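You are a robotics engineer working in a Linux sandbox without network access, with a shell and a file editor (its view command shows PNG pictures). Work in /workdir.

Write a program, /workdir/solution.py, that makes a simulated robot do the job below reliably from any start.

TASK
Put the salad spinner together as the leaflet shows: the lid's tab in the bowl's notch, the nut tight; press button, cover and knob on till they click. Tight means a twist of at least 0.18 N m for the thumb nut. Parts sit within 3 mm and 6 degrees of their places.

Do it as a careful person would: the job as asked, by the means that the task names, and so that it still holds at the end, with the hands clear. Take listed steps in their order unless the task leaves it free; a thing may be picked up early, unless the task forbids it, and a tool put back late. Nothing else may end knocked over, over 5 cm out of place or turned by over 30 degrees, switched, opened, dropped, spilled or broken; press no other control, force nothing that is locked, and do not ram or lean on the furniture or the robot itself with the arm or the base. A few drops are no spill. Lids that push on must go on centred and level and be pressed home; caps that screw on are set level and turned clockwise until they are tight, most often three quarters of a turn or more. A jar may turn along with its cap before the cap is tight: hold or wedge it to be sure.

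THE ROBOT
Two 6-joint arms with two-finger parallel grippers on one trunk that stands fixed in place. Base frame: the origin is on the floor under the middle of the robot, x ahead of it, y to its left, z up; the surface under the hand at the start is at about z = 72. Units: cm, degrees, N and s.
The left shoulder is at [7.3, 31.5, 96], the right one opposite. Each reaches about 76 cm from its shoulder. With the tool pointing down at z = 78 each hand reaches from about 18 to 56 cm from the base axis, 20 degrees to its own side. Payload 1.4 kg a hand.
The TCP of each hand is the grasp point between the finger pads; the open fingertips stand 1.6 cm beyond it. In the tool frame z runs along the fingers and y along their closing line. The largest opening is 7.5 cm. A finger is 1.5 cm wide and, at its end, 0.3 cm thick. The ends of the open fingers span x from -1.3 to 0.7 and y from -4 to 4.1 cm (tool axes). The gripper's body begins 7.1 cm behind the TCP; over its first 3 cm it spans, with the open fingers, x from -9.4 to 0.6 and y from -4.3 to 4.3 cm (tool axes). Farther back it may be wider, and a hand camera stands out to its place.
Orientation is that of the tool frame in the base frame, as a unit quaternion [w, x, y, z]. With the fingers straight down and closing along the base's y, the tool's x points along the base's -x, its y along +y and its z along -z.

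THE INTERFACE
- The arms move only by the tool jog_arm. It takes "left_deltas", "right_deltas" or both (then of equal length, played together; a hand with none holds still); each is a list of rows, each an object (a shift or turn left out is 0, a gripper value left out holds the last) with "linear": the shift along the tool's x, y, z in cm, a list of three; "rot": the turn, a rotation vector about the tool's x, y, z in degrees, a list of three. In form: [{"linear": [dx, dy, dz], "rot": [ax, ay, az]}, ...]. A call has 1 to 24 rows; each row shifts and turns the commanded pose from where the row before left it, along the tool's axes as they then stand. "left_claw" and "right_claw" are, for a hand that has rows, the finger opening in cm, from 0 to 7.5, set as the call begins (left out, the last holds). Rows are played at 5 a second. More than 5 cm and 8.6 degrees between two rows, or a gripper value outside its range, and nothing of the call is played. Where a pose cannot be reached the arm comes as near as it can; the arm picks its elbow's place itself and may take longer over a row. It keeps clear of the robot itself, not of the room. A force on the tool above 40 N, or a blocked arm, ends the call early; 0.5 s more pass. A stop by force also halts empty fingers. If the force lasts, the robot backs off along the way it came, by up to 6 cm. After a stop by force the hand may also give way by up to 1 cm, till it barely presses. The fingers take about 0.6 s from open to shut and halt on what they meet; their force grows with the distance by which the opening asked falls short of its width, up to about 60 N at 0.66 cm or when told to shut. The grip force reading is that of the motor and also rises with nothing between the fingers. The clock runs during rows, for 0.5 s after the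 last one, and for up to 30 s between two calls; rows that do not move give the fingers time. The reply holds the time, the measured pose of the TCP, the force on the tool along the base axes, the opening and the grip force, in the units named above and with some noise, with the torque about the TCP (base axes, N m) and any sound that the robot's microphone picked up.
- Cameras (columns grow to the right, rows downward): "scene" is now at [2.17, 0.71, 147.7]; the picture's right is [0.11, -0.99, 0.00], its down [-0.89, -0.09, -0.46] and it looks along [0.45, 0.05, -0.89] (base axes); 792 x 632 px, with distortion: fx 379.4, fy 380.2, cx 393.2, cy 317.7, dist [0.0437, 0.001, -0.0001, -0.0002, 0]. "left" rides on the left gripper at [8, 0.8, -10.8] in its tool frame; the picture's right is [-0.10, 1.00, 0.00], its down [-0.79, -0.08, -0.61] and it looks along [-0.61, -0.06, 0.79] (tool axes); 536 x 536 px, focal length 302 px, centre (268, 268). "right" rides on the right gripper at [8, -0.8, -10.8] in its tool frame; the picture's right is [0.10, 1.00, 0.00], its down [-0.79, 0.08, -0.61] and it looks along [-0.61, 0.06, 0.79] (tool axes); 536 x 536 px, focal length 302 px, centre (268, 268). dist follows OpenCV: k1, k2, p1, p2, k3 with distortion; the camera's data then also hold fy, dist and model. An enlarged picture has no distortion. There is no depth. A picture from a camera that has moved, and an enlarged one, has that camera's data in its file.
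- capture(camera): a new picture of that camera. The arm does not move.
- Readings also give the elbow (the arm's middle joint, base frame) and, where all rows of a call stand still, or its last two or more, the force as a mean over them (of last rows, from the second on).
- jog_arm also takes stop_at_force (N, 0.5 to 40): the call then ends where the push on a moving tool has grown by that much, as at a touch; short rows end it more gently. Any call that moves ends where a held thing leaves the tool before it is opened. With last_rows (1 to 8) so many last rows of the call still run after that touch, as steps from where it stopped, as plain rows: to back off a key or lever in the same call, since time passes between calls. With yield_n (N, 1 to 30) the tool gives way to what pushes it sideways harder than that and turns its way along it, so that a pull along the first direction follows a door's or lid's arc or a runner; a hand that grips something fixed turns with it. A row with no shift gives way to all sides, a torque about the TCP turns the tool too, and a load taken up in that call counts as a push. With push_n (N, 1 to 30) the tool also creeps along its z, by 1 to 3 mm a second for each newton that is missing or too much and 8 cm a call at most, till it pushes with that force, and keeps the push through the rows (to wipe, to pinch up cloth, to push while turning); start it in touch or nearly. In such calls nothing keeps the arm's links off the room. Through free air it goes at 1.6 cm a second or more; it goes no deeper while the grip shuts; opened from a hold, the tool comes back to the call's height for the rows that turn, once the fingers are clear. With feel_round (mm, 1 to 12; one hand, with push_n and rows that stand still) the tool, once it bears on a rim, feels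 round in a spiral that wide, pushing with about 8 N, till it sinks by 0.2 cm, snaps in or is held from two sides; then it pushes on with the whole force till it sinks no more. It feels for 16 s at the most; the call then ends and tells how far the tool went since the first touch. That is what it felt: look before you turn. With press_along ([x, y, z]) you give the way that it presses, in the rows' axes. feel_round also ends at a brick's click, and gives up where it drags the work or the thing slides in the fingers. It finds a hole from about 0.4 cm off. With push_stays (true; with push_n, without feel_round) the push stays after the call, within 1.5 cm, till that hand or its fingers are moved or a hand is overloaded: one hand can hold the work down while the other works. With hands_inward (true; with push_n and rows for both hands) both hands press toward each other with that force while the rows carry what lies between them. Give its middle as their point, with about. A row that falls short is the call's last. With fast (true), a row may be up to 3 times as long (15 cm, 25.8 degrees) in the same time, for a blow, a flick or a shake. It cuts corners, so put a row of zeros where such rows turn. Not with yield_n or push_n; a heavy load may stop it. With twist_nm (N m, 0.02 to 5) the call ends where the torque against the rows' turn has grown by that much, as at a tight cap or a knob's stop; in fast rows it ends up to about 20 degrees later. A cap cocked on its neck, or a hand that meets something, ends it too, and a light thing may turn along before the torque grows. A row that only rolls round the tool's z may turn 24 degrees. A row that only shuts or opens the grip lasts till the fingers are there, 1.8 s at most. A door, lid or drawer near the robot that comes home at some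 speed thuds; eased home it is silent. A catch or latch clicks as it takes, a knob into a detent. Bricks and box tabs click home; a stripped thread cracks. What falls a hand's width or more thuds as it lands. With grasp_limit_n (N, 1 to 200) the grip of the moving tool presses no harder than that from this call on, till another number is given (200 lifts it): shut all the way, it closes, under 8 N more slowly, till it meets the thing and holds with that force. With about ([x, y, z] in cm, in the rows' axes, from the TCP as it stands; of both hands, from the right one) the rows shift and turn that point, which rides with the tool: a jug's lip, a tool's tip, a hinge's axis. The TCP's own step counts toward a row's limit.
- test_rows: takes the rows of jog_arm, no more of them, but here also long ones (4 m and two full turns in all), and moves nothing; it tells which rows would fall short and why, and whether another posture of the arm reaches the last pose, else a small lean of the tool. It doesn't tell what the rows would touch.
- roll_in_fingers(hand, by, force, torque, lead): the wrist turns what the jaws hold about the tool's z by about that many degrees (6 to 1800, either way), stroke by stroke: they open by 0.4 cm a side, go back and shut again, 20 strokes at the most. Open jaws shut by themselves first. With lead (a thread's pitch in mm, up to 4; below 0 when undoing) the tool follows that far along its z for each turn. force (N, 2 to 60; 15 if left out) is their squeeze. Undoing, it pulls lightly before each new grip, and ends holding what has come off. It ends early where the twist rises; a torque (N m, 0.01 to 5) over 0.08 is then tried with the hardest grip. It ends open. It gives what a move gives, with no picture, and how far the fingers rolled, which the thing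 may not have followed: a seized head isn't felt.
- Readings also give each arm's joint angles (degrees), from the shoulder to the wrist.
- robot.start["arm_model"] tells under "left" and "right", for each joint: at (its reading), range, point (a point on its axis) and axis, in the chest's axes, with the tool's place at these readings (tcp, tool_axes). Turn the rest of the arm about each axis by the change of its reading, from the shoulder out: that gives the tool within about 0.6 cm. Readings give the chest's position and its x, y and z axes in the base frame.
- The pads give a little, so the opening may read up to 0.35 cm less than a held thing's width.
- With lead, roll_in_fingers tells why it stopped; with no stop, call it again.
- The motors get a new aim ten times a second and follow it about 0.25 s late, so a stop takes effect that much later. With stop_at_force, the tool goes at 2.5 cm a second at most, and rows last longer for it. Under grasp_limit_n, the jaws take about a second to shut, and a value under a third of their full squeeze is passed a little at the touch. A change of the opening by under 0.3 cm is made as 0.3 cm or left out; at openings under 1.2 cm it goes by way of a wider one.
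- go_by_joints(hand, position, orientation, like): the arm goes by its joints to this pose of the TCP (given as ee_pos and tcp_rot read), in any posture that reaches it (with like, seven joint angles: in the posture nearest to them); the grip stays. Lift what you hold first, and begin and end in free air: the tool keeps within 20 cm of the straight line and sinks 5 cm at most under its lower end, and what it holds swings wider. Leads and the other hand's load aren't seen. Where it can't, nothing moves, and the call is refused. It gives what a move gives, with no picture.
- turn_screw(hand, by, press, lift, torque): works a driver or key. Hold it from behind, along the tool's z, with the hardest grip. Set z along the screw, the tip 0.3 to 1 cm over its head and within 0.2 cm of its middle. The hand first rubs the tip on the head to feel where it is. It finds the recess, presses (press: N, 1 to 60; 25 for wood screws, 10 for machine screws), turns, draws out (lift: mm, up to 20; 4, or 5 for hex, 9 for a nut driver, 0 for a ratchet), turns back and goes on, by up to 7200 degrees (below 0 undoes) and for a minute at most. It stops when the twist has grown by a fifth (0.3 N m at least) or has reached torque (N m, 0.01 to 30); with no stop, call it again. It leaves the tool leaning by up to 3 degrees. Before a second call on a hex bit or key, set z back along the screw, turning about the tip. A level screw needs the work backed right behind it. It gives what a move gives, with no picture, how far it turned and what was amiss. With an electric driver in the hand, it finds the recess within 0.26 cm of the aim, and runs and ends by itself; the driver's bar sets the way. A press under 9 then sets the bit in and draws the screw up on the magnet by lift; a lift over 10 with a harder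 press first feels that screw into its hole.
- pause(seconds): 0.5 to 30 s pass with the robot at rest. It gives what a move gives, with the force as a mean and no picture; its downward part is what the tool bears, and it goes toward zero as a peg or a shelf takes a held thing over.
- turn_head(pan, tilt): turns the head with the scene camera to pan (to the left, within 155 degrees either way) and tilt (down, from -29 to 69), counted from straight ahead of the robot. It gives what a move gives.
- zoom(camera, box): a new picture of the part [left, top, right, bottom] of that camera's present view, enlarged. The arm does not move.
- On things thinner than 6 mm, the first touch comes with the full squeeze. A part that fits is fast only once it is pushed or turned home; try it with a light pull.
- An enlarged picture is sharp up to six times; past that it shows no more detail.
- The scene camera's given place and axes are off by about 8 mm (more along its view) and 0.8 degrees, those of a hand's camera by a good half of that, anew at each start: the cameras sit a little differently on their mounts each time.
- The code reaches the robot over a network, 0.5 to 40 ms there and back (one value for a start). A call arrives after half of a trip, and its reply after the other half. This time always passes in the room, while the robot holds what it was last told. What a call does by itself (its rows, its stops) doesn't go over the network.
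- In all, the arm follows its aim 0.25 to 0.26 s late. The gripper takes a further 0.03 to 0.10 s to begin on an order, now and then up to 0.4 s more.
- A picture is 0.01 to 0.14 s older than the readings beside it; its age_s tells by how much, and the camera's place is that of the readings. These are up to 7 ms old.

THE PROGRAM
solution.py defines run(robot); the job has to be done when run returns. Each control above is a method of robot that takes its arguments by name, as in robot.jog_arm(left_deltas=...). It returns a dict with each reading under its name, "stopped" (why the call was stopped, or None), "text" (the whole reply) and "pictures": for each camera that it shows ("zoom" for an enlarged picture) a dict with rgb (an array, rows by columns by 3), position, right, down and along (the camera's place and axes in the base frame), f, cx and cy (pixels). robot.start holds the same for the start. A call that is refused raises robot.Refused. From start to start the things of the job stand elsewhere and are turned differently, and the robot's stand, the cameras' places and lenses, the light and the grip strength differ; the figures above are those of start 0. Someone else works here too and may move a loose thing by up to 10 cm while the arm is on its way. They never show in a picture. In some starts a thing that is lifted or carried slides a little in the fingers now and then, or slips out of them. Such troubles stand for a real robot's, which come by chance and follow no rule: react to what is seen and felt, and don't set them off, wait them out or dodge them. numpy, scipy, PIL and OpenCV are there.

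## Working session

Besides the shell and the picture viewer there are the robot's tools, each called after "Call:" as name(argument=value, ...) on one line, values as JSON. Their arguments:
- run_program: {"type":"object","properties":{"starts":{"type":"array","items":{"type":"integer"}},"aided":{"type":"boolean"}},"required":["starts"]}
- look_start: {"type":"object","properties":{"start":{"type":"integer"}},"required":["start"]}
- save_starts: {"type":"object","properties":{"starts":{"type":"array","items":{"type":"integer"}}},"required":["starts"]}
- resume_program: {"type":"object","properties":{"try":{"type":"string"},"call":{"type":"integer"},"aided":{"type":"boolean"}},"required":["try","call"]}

Start 0 reads:
t: 0.0
left_ee_pos: [20.45, 51.02, 98.75]
left_tcp_rot: [-0.001, -0.005, 1.0, -0.002]
left_ft_force: [-0.4, -0.9, -0.7]
left_moment: [0.02, 0.01, -0.01]
left_grip_width: 7.5
left_grip_force: 0.0
left_joint angles: [-48.2, 2.4, 0.0, 100.5, 77.3, 90.0, -47.6]
left_elbow: [8.09, 32.31, 122.42]
right_ee_pos: [29.9, -39.84, 98.47]
right_tcp_rot: [-0.011, 0.005, 1.0, -0.002]
right_ft_force: [-0.3, -0.5, 0.7]
right_moment: [-0.04, -0.02, 0.0]
right_grip_width: 7.5
right_grip_force: 0.1
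right_joint angles: [-18.9, 7.0, 0.0, 96.3, 77.8, 90.7, -18.2]
right_elbow: [11.0, -31.71, 122.19]
chest position: [0.01, -0.01, 96.0]
chest axes: [[1.0, 0.0, 0.0], [0.0, 1.0, 0.0], [0.0, 0.0, 1.0]]
head pan, tilt: [6.0, 62.9]
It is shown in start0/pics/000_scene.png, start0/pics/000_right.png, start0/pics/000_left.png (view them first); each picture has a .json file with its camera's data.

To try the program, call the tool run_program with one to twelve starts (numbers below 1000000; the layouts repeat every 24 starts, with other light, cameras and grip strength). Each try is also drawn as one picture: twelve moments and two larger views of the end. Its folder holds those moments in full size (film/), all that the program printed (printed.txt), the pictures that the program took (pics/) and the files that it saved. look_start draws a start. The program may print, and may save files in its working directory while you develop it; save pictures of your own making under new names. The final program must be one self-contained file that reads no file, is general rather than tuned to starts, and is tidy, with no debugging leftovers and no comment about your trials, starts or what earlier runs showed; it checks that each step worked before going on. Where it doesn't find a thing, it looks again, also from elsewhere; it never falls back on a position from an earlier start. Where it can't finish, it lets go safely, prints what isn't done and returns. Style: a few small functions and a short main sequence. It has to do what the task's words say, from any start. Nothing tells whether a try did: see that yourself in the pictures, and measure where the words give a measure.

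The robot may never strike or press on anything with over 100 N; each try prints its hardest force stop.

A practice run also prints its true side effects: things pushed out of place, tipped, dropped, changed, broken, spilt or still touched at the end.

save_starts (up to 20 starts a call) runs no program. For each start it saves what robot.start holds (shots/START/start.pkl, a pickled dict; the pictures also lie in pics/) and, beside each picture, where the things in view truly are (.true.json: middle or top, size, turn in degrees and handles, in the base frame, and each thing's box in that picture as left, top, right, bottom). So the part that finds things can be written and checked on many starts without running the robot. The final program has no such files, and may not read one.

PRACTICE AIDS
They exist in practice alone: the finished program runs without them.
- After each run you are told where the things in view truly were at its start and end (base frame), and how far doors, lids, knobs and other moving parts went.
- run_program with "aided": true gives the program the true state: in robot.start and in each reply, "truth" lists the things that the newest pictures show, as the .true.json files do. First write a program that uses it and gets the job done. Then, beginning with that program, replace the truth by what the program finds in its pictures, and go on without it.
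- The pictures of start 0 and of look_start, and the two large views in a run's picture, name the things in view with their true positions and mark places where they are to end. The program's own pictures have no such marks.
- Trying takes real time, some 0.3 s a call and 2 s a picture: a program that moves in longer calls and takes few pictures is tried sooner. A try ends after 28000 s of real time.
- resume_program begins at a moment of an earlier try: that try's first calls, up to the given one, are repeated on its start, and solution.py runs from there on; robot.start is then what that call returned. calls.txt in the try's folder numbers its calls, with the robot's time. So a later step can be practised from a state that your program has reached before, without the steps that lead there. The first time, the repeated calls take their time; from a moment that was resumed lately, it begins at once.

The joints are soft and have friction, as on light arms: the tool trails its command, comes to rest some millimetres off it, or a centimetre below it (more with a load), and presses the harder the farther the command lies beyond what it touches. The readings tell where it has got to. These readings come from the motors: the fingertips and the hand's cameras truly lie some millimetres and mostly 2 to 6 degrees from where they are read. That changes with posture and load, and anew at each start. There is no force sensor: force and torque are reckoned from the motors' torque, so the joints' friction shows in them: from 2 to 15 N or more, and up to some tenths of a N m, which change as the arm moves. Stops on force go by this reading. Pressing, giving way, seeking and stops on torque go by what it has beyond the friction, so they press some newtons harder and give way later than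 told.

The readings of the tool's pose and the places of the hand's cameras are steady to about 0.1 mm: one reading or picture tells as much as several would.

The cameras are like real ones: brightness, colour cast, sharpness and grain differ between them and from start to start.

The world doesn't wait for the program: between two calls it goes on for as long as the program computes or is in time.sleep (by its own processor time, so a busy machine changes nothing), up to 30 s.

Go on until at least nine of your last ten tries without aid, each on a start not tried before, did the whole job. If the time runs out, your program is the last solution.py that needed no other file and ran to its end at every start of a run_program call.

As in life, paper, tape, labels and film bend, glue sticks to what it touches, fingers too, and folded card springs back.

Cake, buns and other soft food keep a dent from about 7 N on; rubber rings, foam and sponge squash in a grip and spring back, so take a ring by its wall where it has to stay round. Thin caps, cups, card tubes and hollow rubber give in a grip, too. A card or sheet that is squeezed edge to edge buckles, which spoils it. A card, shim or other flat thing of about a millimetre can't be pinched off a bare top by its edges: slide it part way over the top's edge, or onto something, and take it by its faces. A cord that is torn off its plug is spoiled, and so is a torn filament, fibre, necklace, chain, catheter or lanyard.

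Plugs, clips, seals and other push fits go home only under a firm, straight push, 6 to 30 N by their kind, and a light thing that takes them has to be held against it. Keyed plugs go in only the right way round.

```bash
cd /workdir; ls -laR . | head -50; for f in start0/pics/*.json; do echo $f; cat $f; echo; done; nproc; free -g; python3 -c "import cv2, numpy, scipy; print(cv2.__version__, numpy.__version__, scipy.__version__)"; pip list 2>/dev/null
```

```text
.:
total 16
drwxr-xr-x  4 agent agent 4096 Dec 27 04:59 .
drwxr-xr-x 22 root  root  4096 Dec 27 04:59 ..
drwxr-xr-x  2 agent agent 4096 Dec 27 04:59 pics
drwxr-xr-x  3 agent agent 4096 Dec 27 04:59 start0

./pics:
total 8
drwxr-xr-x 2 agent agent 4096 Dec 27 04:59 .
drwxr-xr-x 4 agent agent 4096 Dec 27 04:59 ..

./start0:
total 12
drwxr-xr-x 3 agent agent 4096 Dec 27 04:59 .
drwxr-xr-x 4 agent agent 4096 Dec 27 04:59 ..
drwxr-xr-x 2 agent agent 4096 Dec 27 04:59 pics

./start0/pics:
total 1408
drwxr-xr-x 2 agent agent   4096 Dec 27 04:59 .
drwxr-xr-x 3 agent agent   4096 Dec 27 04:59 ..
-rw-r--r-- 1 agent agent    197 Jan  1  1970 000_left.json
-rw-r--r-- 1 agent agent 349104 Jan  1  1970 000_left.png
-rw-r--r-- 1 agent agent    197 Jan  1  1970 000_right.json
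-rw-r--r-- 1 agent agent 435154 Jan  1  1970 000_right.png
-rw-r--r-- 1 agent agent    268 Jan  1  1970 000_scene.json
-rw-r--r-- 1 agent agent 626773 Jan  1  1970 000_scene.png
start0/pics/000_left.json
{"position": [12.52, 51.79, 109.54], "right": [0.0886, 0.996, -0.0035], "down": [0.7879, -0.0679, 0.6121], "along": [0.6094, -0.0568, -0.7908], "f": 302.0, "cx": 268.0, "cy": 268.0, "age_s": 0.022}
start0/pics/000_right.json
{"position": [22.19, -40.41, 109.46], "right": [-0.0848, 0.9964, -0.0044], "down": [0.8006, 0.0708, 0.595], "along": [0.5932, 0.0469, -0.8037], "f": 302.0, "cx": 268.0, "cy": 268.0, "age_s": 0.042}
start0/pics/000_scene.json
{"position": [2.17, 0.71, 147.7], "right": [0.1052, -0.9945, 0.0], "down": [-0.8851, -0.0936, -0.4559], "along": [0.4534, 0.048, -0.89], "f": 379.4, "cx": 393.2, "cy": 317.7, "fy": 380.2, "dist": [0.0437, 0.001, -0.0001, -0.0002, 0], "model": "radial", "age_s": 0.025}
2
               total        used        free      shared  buff/cache   available
Mem:               3           0           3           0           0           3
Swap:              0           0           0
4.12.0 2.3.5 1.16.1
```

View /workdir/start0/pics/000_scene.png

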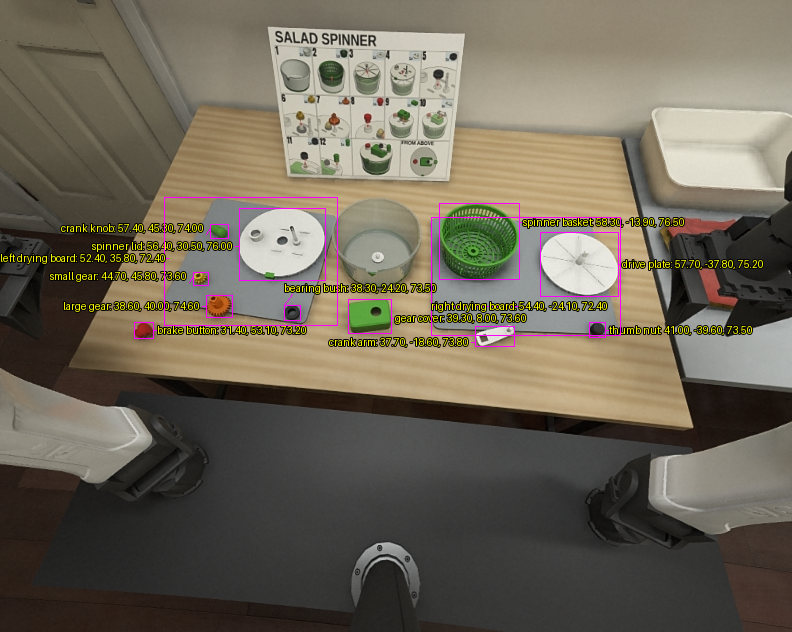

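View /workdir/start0/pics/000_right.png

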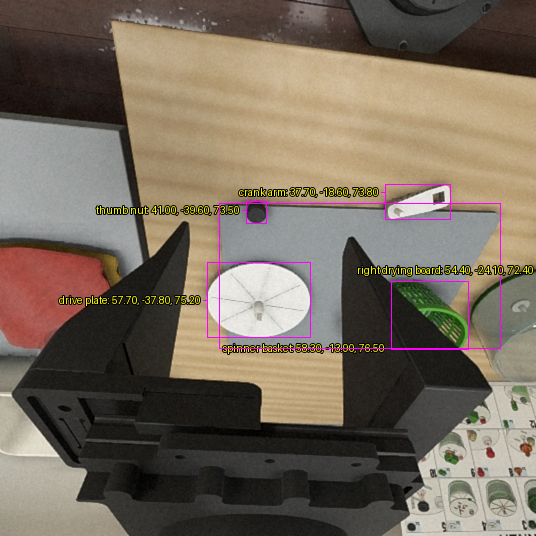

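View /workdir/start0/pics/000_left.png

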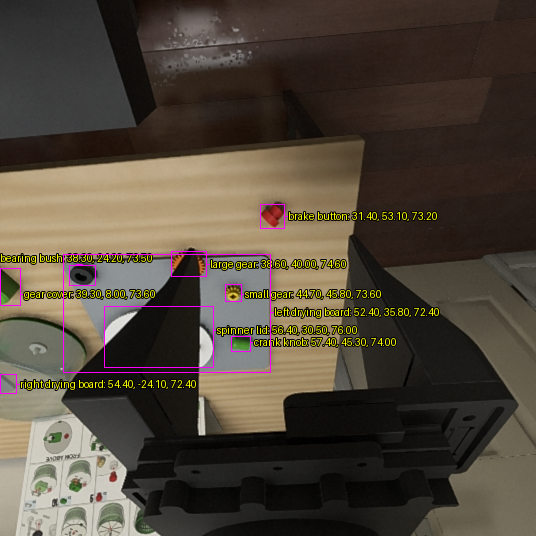

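```bash
cd /workdir; cat > solution.py <<'EOF'
import numpy as np, pickle
from PIL import Image
def run(robot):
    s = robot.start
    print({k:(v if k not in('pictures','text') else None) for k,v in s.items()})
    print(s['text'])
    r = robot.turn_head(pan=6, tilt=40)
    print(r['text'])
    r = robot.capture(camera='scene')
    print(r['text'])
    r = robot.turn_head(pan=6, tilt=62.9)
    for i,b in enumerate([[265,20,470,190],[270,40,350,100],[345,40,425,100],[385,45,465,105],[275,85,355,145],[345,88,425,148],[385,90,465,150],[280,130,360,185],[350,130,455,185],
        [230,195,340,290],[325,190,430,290],[430,195,530,290],[530,220,630,300],[180,215,250,325],[270,290,400,345],[465,315,615,355],[120,310,170,350]]):
        r = robot.zoom(camera='scene', box=b)
        print(r['text'][:300], r['pictures']['zoom']['rgb'].shape)
EOF
```

```text
(no output)
```

Call:
run_program(starts=[0], aided=true)

```text
start 0: the program ran to its end; ended at 3 s after 20 calls; force stops 0; side effects: none; picture: runs/001_start0/film.png
truly, at the start (base frame, cm): spinner basket middle [58.3, -13.9, 76.5], turned -86.0 degrees; drive plate middle [57.7, -37.8, 75.2], turned 83.0 degrees; spinner lid middle [56.4, 30.5, 76.0], turned -94.0 degrees; bearing bush middle [38.3, 24.2, 73.5], turned 130.0 degrees; small gear middle [44.7, 45.8, 73.6], turned -143.0 degrees; large gear middle [38.6, 40.0, 74.6], turned -15.0 degrees; crank arm middle [37.7, -18.6, 73.8], turned -67.0 degrees; brake button middle [31.4, 53.1, 73.2], turned 22.0 degrees; gear cover middle [39.3, 8.0, 73.6], turned -77.0 degrees; thumb nut middle [41.0, -39.6, 73.5], turned -150.0 degrees; crank knob middle [57.4, 45.3, 74.0], turned 139.0 degrees; right drying board middle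 [54.4, -24.1, 72.4], turned -86.0 degrees; left drying board middle [52.4, 35.8, 72.4], turned -94.0 degrees
truly, at the end (base frame, cm): spinner basket middle [58.3, -13.9, 76.5], turned -86.0 degrees; drive plate middle [57.7, -37.8, 75.2], turned 83.0 degrees; spinner lid middle [56.4, 30.5, 76.0], turned -94.0 degrees; bearing bush middle [38.3, 24.2, 73.5], turned 130.0 degrees; small gear middle [44.7, 45.8, 73.6], turned -143.0 degrees; large gear middle [38.6, 40.0, 74.6], turned -15.0 degrees; crank arm middle [37.7, -18.6, 73.8], turned -67.0 degrees; brake button middle [31.4, 53.1, 73.2], turned 22.0 degrees; gear cover middle [39.3, 8.0, 73.6], turned -77.0 degrees; thumb nut middle [41.0, -39.6, 73.5], turned -150.0 degrees; crank knob middle [57.4, 45.3, 74.0], turned 139.0 degrees; right drying board middle [54.4, -24.1, 72.4], turned -86.0 degrees; left drying board middle [52.4, 35.8, 72.4], turned -94.0 degrees
109, 0.9999, -0.0056], [-0.0221, -0.0054, -0.9997]]}}}
t: 0.0
left_ee_pos: [20.45, 51.02, 98.75]
left_tcp_rot: [-0.001, -0.005, 1.0, -0.002]
left_ft_force: [-0.4, -0.9, -0.7]
left_moment: [0.02, 0.01, -0.01]
left_grip_width: 7.5
left_grip_force: 0.0
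left_joint angles: [-48.2, 2.4, 0.0, 100.5, 77.3, 90.0, -47.6]
left_elbow: [8.09, 32.31, 122.42]
right_ee_pos: [29.9, -39.84, 98.47]
right_tcp_rot: [-0.011, 0.005, 1.0, -0.002]
right_ft_force: [-0.3, -0.5, 0.7]
right_moment: [-0.04, -0.02, 0.0]
right_grip_width: 7.5
right_grip_force: 0.1
right_joint angles: [-18.9, 7.0, 0.0, 96.3, 77.8, 90.7, -18.2]
right_elbow: [11.0, -31.71, 122.19]
chest position: [0.01, -0.01, 96.0]
chest axes: [[1.0, 0.0, 0.0], [0.0, 1.0, 0.0], [0.0, 0.0, 1.0]]
head pan, tilt: [6.0, 62.9]
t: 1.3
left_ee_pos: [20.46, 51.01, 98.75]
left_tcp_rot: [-0.001, -0.005, 1.0, -0.002]
left_ft_force: [0.1, 0.8, 0.1]
left_moment: [0.0, 0.02, 0.03]
left_grip_width: 7.5
left_grip_force: 0.1
left_joint angles: [-48.2, 2.4, 0.0, 100.5, 77.3, 90.0, -47.6]
left_elbow: [8.09, 32.31, 122.42]
right_ee_pos: [29.9, -39.83, 98.48]
right_tcp_rot: [-0.011, 0.005, 1.0, -0.002]
right_ft_force: [0.2, 0.8, 0.5]
right_moment: [0.0, 0.02, -0.01]
right_grip_width: 7.5
right_grip_force: 0.1
right_joint angles: [-18.9, 7.0, 0.0, 96.3, 77.8, 90.7, -18.2]
right_elbow: [11.0, -31.71, 122.19]
chest position: [0.01, -0.01, 96.0]
chest axes: [[1.0, 0.0, 0.0], [0.0, 1.0, 0.0], [0.0, 0.0, 1.0]]
head pan, tilt: [6.0, 40.0]
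taken
3.87 times; it has an f, cx and cy of its own (632, 792, 3)
10.06 times; it has an f, cx and cy of its own (632, 792, 3)
10.04 times; it has an f, cx and cy of its own (632, 792, 3)
10.04 times; it has an f, cx and cy of its own (632, 792, 3)
10.01 times; it has an f, cx and cy of its own (632, 792, 3)
9.99 times; it has an f, cx and cy of its own (632, 792, 3)
9.99 times; it has an f, cx and cy of its own (632, 792, 3)
9.98 times; it has an f, cx and cy of its own (632, 792, 3)
7.59 times; it has an f, cx and cy of its own (632, 792, 3)
6.71 times; it has an f, cx and cy of its own (632, 792, 3)
6.38 times; it has an f, cx and cy of its own (632, 792, 3)
6.71 times; it has an f, cx and cy of its own (632, 792, 3)
7.97 times; it has an f, cx and cy of its own (632, 792, 3)
5.82 times; it has an f, cx and cy of its own (632, 792, 3)
6.12 times; it has an f, cx and cy of its own (632, 792, 3)
5.39 times; it has an f, cx and cy of its own (632, 792, 3)
16.10 times; it has an f, cx and cy of its own (632, 792, 3)
```

Call:
save_starts(starts=[0,1,2,3,4,5,6,7,8,9,10,11])

```text
shots/0: start.pkl, pics/000_scene.true.json, pics/000_right.true.json, pics/000_left.true.json
shots/1: start.pkl, pics/000_scene.true.json, pics/000_right.true.json, pics/000_left.true.json
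shots/2: start.pkl, pics/000_scene.true.json, pics/000_right.true.json, pics/000_left.true.json
shots/3: start.pkl, pics/000_scene.true.json, pics/000_right.true.json, pics/000_left.true.json
shots/4: start.pkl, pics/000_scene.true.json, pics/000_right.true.json, pics/000_left.true.json
shots/5: start.pkl, pics/000_scene.true.json, pics/000_right.true.json, pics/000_left.true.json
shots/6: start.pkl, pics/000_scene.true.json, pics/000_right.true.json, pics/000_left.true.json
shots/7: start.pkl, pics/000_scene.true.json, pics/000_right.true.json, pics/000_left.true.json
shots/8: start.pkl, pics/000_scene.true.json, pics/000_right.true.json, pics/000_left.true.json
shots/9: start.pkl, pics/000_scene.true.json, pics/000_right.true.json, pics/000_left.true.json
shots/10: start.pkl, pics/000_scene.true.json, pics/000_right.true.json, pics/000_left.true.json
shots/11: start.pkl, pics/000_scene.true.json, pics/000_right.true.json, pics/000_left.true.json
```

```bash
cd /workdir; ls runs/001_start0 runs/001_start0/*; head -c 9000 runs/001_start0/printed.txt; echo; cat shots/0/pics/000_scene.true.json
```

```text
runs/001_start0/calls.txt
runs/001_start0/film.png
runs/001_start0/printed.txt
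runs/001_start0/solution.py

runs/001_start0:
calls.txt
film
film.png
pics
printed.txt
solution.py

runs/001_start0/film:
00_0s.png
01_0s.png
02_0s.png
03_1s.png
04_1s.png
05_1s.png
06_1s.png
07_1s.png
08_1s.png
09_3s.png
10_3s.png
11_3s.png

runs/001_start0/pics:
000_left.json
000_left.png
000_right.json
000_right.png
000_scene.json
000_scene.png
002_scene.json
002_scene.png
004_zoom.json
004_zoom.png
005_zoom.json
005_zoom.png
006_zoom.json
006_zoom.png
007_zoom.json
007_zoom.png
008_zoom.json
008_zoom.png
009_zoom.json
009_zoom.png
010_zoom.json
010_zoom.png
011_zoom.json
011_zoom.png
012_zoom.json
012_zoom.png
013_zoom.json
013_zoom.png
014_zoom.json
014_zoom.png
015_zoom.json
015_zoom.png
016_zoom.json
016_zoom.png
017_zoom.json
017_zoom.png
018_zoom.json
018_zoom.png
019_zoom.json
019_zoom.png
020_zoom.json
020_zoom.png
{'stopped': None, 'text': None, 't': 0.0, 'left_ee_pos': [20.45, 51.02, 98.75], 'left_tcp_rot': [-0.001, -0.005, 1.0, -0.002], 'left_ft_force': [-0.4, -0.9, -0.7], 'left_moment': [0.02, 0.01, -0.01], 'left_grip_width': 7.5, 'left_grip_force': 0.0, 'left_joint angles': [-48.2, 2.4, 0.0, 100.5, 77.3, 90.0, -47.6], 'left_elbow': [8.09, 32.31, 122.42], 'right_ee_pos': [29.9, -39.84, 98.47], 'right_tcp_rot': [-0.011, 0.005, 1.0, -0.002], 'right_ft_force': [-0.3, -0.5, 0.7], 'right_moment': [-0.04, -0.02, 0.0], 'right_grip_width': 7.5, 'right_grip_force': 0.1, 'right_joint angles': [-18.9, 7.0, 0.0, 96.3, 77.8, 90.7, -18.2], 'right_elbow': [11.0, -31.71, 122.19], 'chest position': [0.01, -0.01, 96.0], 'chest axes': [[1.0, 0.0, 0.0], [0.0, 1.0, 0.0], [0.0, 0.0, 1.0]], 'head pan, tilt': [6.0, 62.9], 'truth': [{'name': 'spinner basket', 'centre': [58.3, -13.9, 76.5], 'size': [16.9, 16.9, 7.4], 'yaw': -86.0, 'tilt': 0, 'foot_top_z': [72.8, 80.2]}, {'name': 'drive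 plate', 'centre': [57.7, -37.8, 75.2], 'size': [16.9, 16.9, 4.9], 'yaw': 83.0, 'tilt': 0, 'foot_top_z': [72.8, 77.7]}, {'name': 'spinner lid', 'centre': [56.4, 30.5, 76.0], 'size': [19.4, 19.8, 6.5], 'yaw': -94.0, 'tilt': 0, 'foot_top_z': [72.8, 79.3]}, {'name': 'bearing bush', 'centre': [38.3, 24.2, 73.5], 'size': [3.2, 3.2, 1.4], 'yaw': 130.0, 'tilt': 0, 'foot_top_z': [72.8, 74.2]}, {'name': 'small gear', 'centre': [44.7, 45.8, 73.6], 'size': [2.6, 2.6, 1.7], 'yaw': -143.0, 'tilt': 0, 'foot_top_z': [72.8, 74.5]}, {'name': 'large gear', 'centre': [38.6, 40.0, 74.6], 'size': [4.9, 4.9, 3.5], 'yaw': -15.0, 'tilt': 0, 'foot_top_z': [72.8, 76.3]}, {'name': 'crank arm', 'centre': [37.7, -18.6, 73.8], 'size': [8.0, 2.8, 2.6], 'yaw': -67.0, 'tilt': 13, 'foot_top_z': [71.9, 75.6]}, {'name': 'brake button', 'centre': [31.4, 53.1, 73.2], 'size': [2.8, 2.8, 2.5], 'yaw': 22.0, 'tilt': 73, 'foot_top_z': [71.0, 75.5]}, {'name': 'gear cover', 'centre': [39.3, 8.0, 73.6], 'size': [8.7, 5.8, 3.2], 'yaw': -77.0, 'tilt': 0, 'foot_top_z': [72.0, 75.2]}, {'name': 'thumb nut', 'centre': [41.0, -39.6, 73.5], 'size': [2.6, 2.6, 1.5], 'yaw': -150.0, 'tilt': 0, 'foot_top_z': [72.8, 74.3]}, {'name': 'crank knob', 'centre': [57.4, 45.3, 74.0], 'size': [2.5, 2.5, 3.3], 'yaw': 139.0, 'tilt': 85, 'foot_top_z': [72.2, 75.7]}, {'name': 'right drying board', 'centre': [54.4, -24.1, 72.4], 'size': [38.6, 29.6, 0.8], 'yaw': -86.0, 'tilt': 0, 'foot_top_z': [72.0, 72.8]}, {'name': 'left drying board', 'centre': [52.4, 35.8, 72.4], 'size': [30.6, 29.6, 0.8], 'yaw': -94.0, 'tilt': 0, 'foot_top_z': [72.0, 72.8]}], 'pictures': None, 'arm_model': {'left': {'at': [-48.23, 2.41, 0.0, 100.46, 77.32, 89.96, -47.61], 'range': [[-148.0, 173.0], [-88.0, 118.0], [0.0, 0.0], [2.0, 175.0], [-88.0, 88.0], [2.0, 178.0], [-118.0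, 118.0]], 'point': [[6.0, 30.0, -4.09], [7.33, 31.49, 0.0], [7.33, 31.49, 0.0], [8.07, 32.32, 26.38], [24.87, 51.13, 26.77], [27.49, 54.06, 19.36], [24.85, 51.1, 15.84]], 'axis': [[0.0, 0.0, -1.0], [-0.7459, 0.6661, 0.0], [0.0, 0.0, 0.0], [-0.7459, 0.6661, 0.0], [-0.7459, 0.6661, 0.0], [0.6661, 0.7459, -0.0032], [0.0016, 0.0028, 1.0]], 'slides': [False, False, False, False, False, False, False], 'tcp': [20.43, 51.02, 2.75], 'tool_axes': [[-0.9999, -0.011, 0.0016], [-0.011, 0.9999, -0.0028], [-0.0016, -0.0028, -1.0]]}, 'right': {'at': [-18.87, 7.05, 0.0, 96.28, 77.77, 90.7, -18.24], 'range': [[-148.0, 173.0], [-88.0, 118.0], [0.0, 0.0], [2.0, 175.0], [-88.0, 88.0], [2.0, 178.0], [-118.0, 118.0]], 'point': [[6.0, -30.0, -4.09], [7.89, -30.64, 0.0], [7.89, -30.64, 0.0], [10.96, -31.69, 26.2], [34.83, -39.85, 26.39], [38.43, -41.08, 18.92], [34.61, -39.82, 15.46]], 'axis': [[0.0, 0.0, 1.0], [0.3234, 0.9463, 0.0], [0.0, 0.0, 0.0], [0.3234, 0.9463, 0.0], [0.3234, 0.9463, 0.0], [-0.9461, 0.3233, 0.0192], [-0.0221, -0.0054, -0.9997]], 'slides': [False, False, False, False, False, False, False], 'tcp': [29.92, -39.85, 2.46], 'tool_axes': [[-0.9997, 0.011, 0.022], [0.0109, 0.9999, -0.0056], [-0.0221, -0.0054, -0.9997]]}}}
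t: 0.0
left_ee_pos: [20.45, 51.02, 98.75]
left_tcp_rot: [-0.001, -0.005, 1.0, -0.002]
left_ft_force: [-0.4, -0.9, -0.7]
left_moment: [0.02, 0.01, -0.01]
left_grip_width: 7.5
left_grip_force: 0.0
left_joint angles: [-48.2, 2.4, 0.0, 100.5, 77.3, 90.0, -47.6]
left_elbow: [8.09, 32.31, 122.42]
right_ee_pos: [29.9, -39.84, 98.47]
right_tcp_rot: [-0.011, 0.005, 1.0, -0.002]
right_ft_force: [-0.3, -0.5, 0.7]
right_moment: [-0.04, -0.02, 0.0]
right_grip_width: 7.5
right_grip_force: 0.1
right_joint angles: [-18.9, 7.0, 0.0, 96.3, 77.8, 90.7, -18.2]
right_elbow: [11.0, -31.71, 122.19]
chest position: [0.01, -0.01, 96.0]
chest axes: [[1.0, 0.0, 0.0], [0.0, 1.0, 0.0], [0.0, 0.0, 1.0]]
head pan, tilt: [6.0, 62.9]
t: 1.3
left_ee_pos: [20.46, 51.01, 98.75]
left_tcp_rot: [-0.001, -0.005, 1.0, -0.002]
left_ft_force: [0.1, 0.8, 0.1]
left_moment: [0.0, 0.02, 0.03]
left_grip_width: 7.5
left_grip_force: 0.1
left_joint angles: [-48.2, 2.4, 0.0, 100.5, 77.3, 90.0, -47.6]
left_elbow: [8.09, 32.31, 122.42]
right_ee_pos: [29.9, -39.83, 98.48]
right_tcp_rot: [-0.011, 0.005, 1.0, -0.002]
right_ft_force: [0.2, 0.8, 0.5]
right_moment: [0.0, 0.02, -0.01]
right_grip_width: 7.5
right_grip_force: 0.1
right_joint angles: [-18.9, 7.0, 0.0, 96.3, 77.8, 90.7, -18.2]
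right_elbow: [11.0, -31.71, 122.19]
chest position: [0.01, -0.01, 96.0]
chest axes: [[1.0, 0.0, 0.0], [0.0, 1.0, 0.0], [0.0, 0.0, 1.0]]
head pan, tilt: [6.0, 40.0]
taken
3.87 times; it has an f, cx and cy of its own (632, 792, 3)
10.06 times; it has an f, cx and cy of its own (632, 792, 3)
10.04 times; it has an f, cx and cy of its own (632, 792, 3)
10.04 times; it has an f, cx and cy of its own (632, 792, 3)
10.01 times; it has an f, cx and cy of its own (632, 792, 3)
9.99 times; it has an f, cx and cy of its own (632, 792, 3)
9.99 times; it has an f, cx and cy of its own (632, 792, 3)
9.98 times; it has an f, cx and cy of its own (632, 792, 3)
7.59 times; it has an f, cx and cy of its own (632, 792, 3)
6.71 times; it has an f, cx and cy of its own (632, 792, 3)
6.38 times; it has an f, cx and cy of its own (632, 792, 3)
6.71 times; it has an f, cx and cy of its own (632, 792, 3)
7.97 times; it has an f, cx and cy of its own (632, 792, 3)
5.82 times; it has an f, cx and cy of its own (632, 792, 3)
6.12 times; it has an f, cx and cy of its own (632, 792, 3)
5.39 times; it has an f, cx and cy of its own (632, 792, 3)
16.10 times; it has an f, cx and cy of its own (632, 792, 3)

{"time_s": 0.0, "things": [{"name": "spinner basket", "centre": [58.3, -13.9, 76.5], "size": [16.9, 16.9, 7.4], "yaw": -86.0, "tilt": 0, "foot_top_z": [72.8, 80.2], "box": [439, 203, 519, 279]}, {"name": "drive plate", "centre": [57.7, -37.8, 75.2], "size": [16.9, 16.9, 4.9], "yaw": 83.0, "tilt": 0, "foot_top_z": [72.8, 77.7], "box": [540, 232, 618, 296]}, {"name": "spinner lid", "centre": [56.4, 30.5, 76.0], "size": [19.4, 19.8, 6.5], "yaw": -94.0, "tilt": 0, "foot_top_z": [72.8, 79.3], "box": [239, 208, 325, 280]}, {"name": "bearing bush", "centre": [38.3, 24.2, 73.5], "size": [3.2, 3.2, 1.4], "yaw":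 130.0, "tilt": 0, "foot_top_z": [72.8, 74.2], "box": [284, 305, 300, 320]}, {"name": "small gear", "centre": [44.7, 45.8, 73.6], "size": [2.6, 2.6, 1.7], "yaw": -143.0, "tilt": 0, "foot_top_z": [72.8, 74.5], "box": [193, 272, 208, 285]}, {"name": "large gear", "centre": [38.6, 40.0, 74.6], "size": [4.9, 4.9, 3.5], "yaw": -15.0, "tilt": 0, "foot_top_z": [72.8, 76.3], "box": [206, 295, 232, 317]}, {"name": "crank arm", "centre": [37.7, -18.6, 73.8], "size": [8.0, 2.8, 2.6], "yaw": -67.0, "tilt": 13, "foot_top_z": [71.9, 75.6], "box": [475, 326, 514, 346]}, {"name": "brake button", "centre": [31.4, 53.1, 73.2], "size": [2.8, 2.8, 2.5], "yaw": 22.0, "tilt": 73, "foot_top_z": [71.0, 75.5], "box": [134, 322, 153, 338]}, {"name": "gear cover", "centre": [39.3, 8.0, 73.6], "size": [8.7, 5.8, 3.2], "yaw": -77.0, "tilt": 0, "foot_top_z": [72.0, 75.2], "box": [348, 299, 391, 333]}, {"name": "thumb nut", "centre": [41.0, -39.6, 73.5], "size": [2.6, 2.6, 1.5], "yaw": -150.0, "tilt": 0, "foot_top_z": [72.8, 74.3], "box": [589, 322, 605, 337]}, {"name": "crank knob", "centre": [57.4, 45.3, 74.0], "size": [2.5, 2.5, 3.3], "yaw": 139.0, "tilt": 85, "foot_top_z": [72.2, 75.7], "box": [210, 224, 228, 238]}, {"name": "right drying board", "centre": [54.4, -24.1, 72.4], "size": [38.6, 29.6, 0.8], "yaw": -86.0, "tilt": 0, "foot_top_z": [72.0, 72.8], "box": [431, 217, 620, 335]}, {"name": "left drying board", "centre": [52.4, 35.8, 72.4], "size": [30.6, 29.6, 0.8], "yaw": -94.0, "tilt": 0, "foot_top_z": [72.0, 72.8], "box": [164, 197, 337, 325]}]}
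```

View /workdir/runs/001_start0/pics/004_zoom.png

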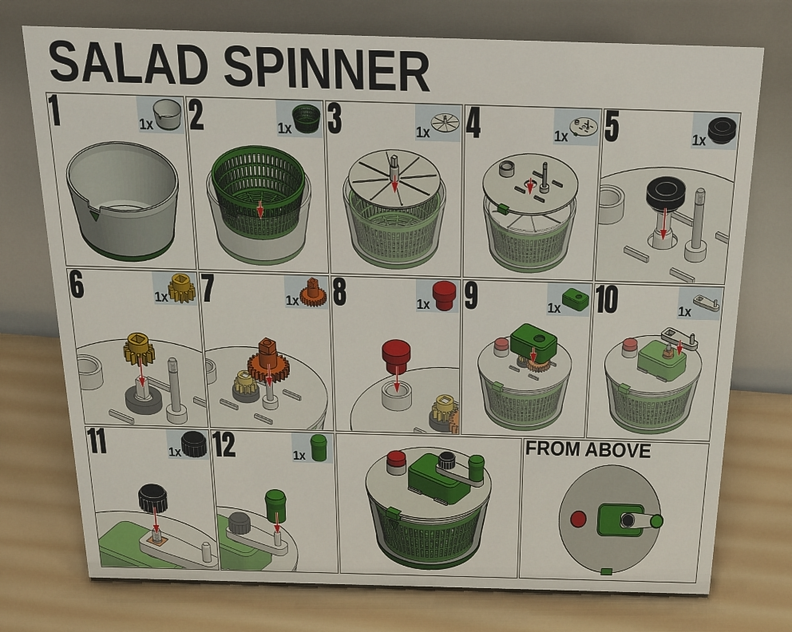

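```bash
cd /workdir; mkdir -p v; cat > mont.py <<'EOF'
import sys, cv2, numpy as np
def mont(files, out, cols=2, w=None):
    ims=[cv2.imread(f) if isinstance(f,str) else f for f in files]
    if w: ims=[cv2.resize(i,(w,int(i.shape[0]*w/i.shape[1])),interpolation=cv2.INTER_AREA) for i in ims]
    H=max(i.shape[0] for i in ims); W=max(i.shape[1] for i in ims)
    rows=(len(ims)+cols-1)//cols
    M=np.zeros((rows*H,cols*W,3),np.uint8)
    for k,i in enumerate(ims):
        M[k//cols*H:k//cols*H+i.shape[0],k%cols*W:k%cols*W+i.shape[1]]=i
    cv2.imwrite(out,M)
if __name__=='__main__':
    mont(sys.argv[4:],sys.argv[1],int(sys.argv[2]),int(sys.argv[3]) or None)
EOF
cd runs/001_start0/pics; python3 /workdir/mont.py /workdir/v/a.png 2 0 005_zoom.png 006_zoom.png 007_zoom.png 008_zoom.png;  python3 /workdir/mont.py /workdir/v/b.png 2 0 009_zoom.png 010_zoom.png 011_zoom.png 012_zoom.png; python3 /workdir/mont.py /workdir/v/c.png 2 0 013_zoom.png 014_zoom.png 015_zoom.png 016_zoom.png; python3 /workdir/mont.py /workdir/v/d.png 2 0 017_zoom.png 018_zoom.png 019_zoom.png 020_zoom.png
```

```text
(no output)
```

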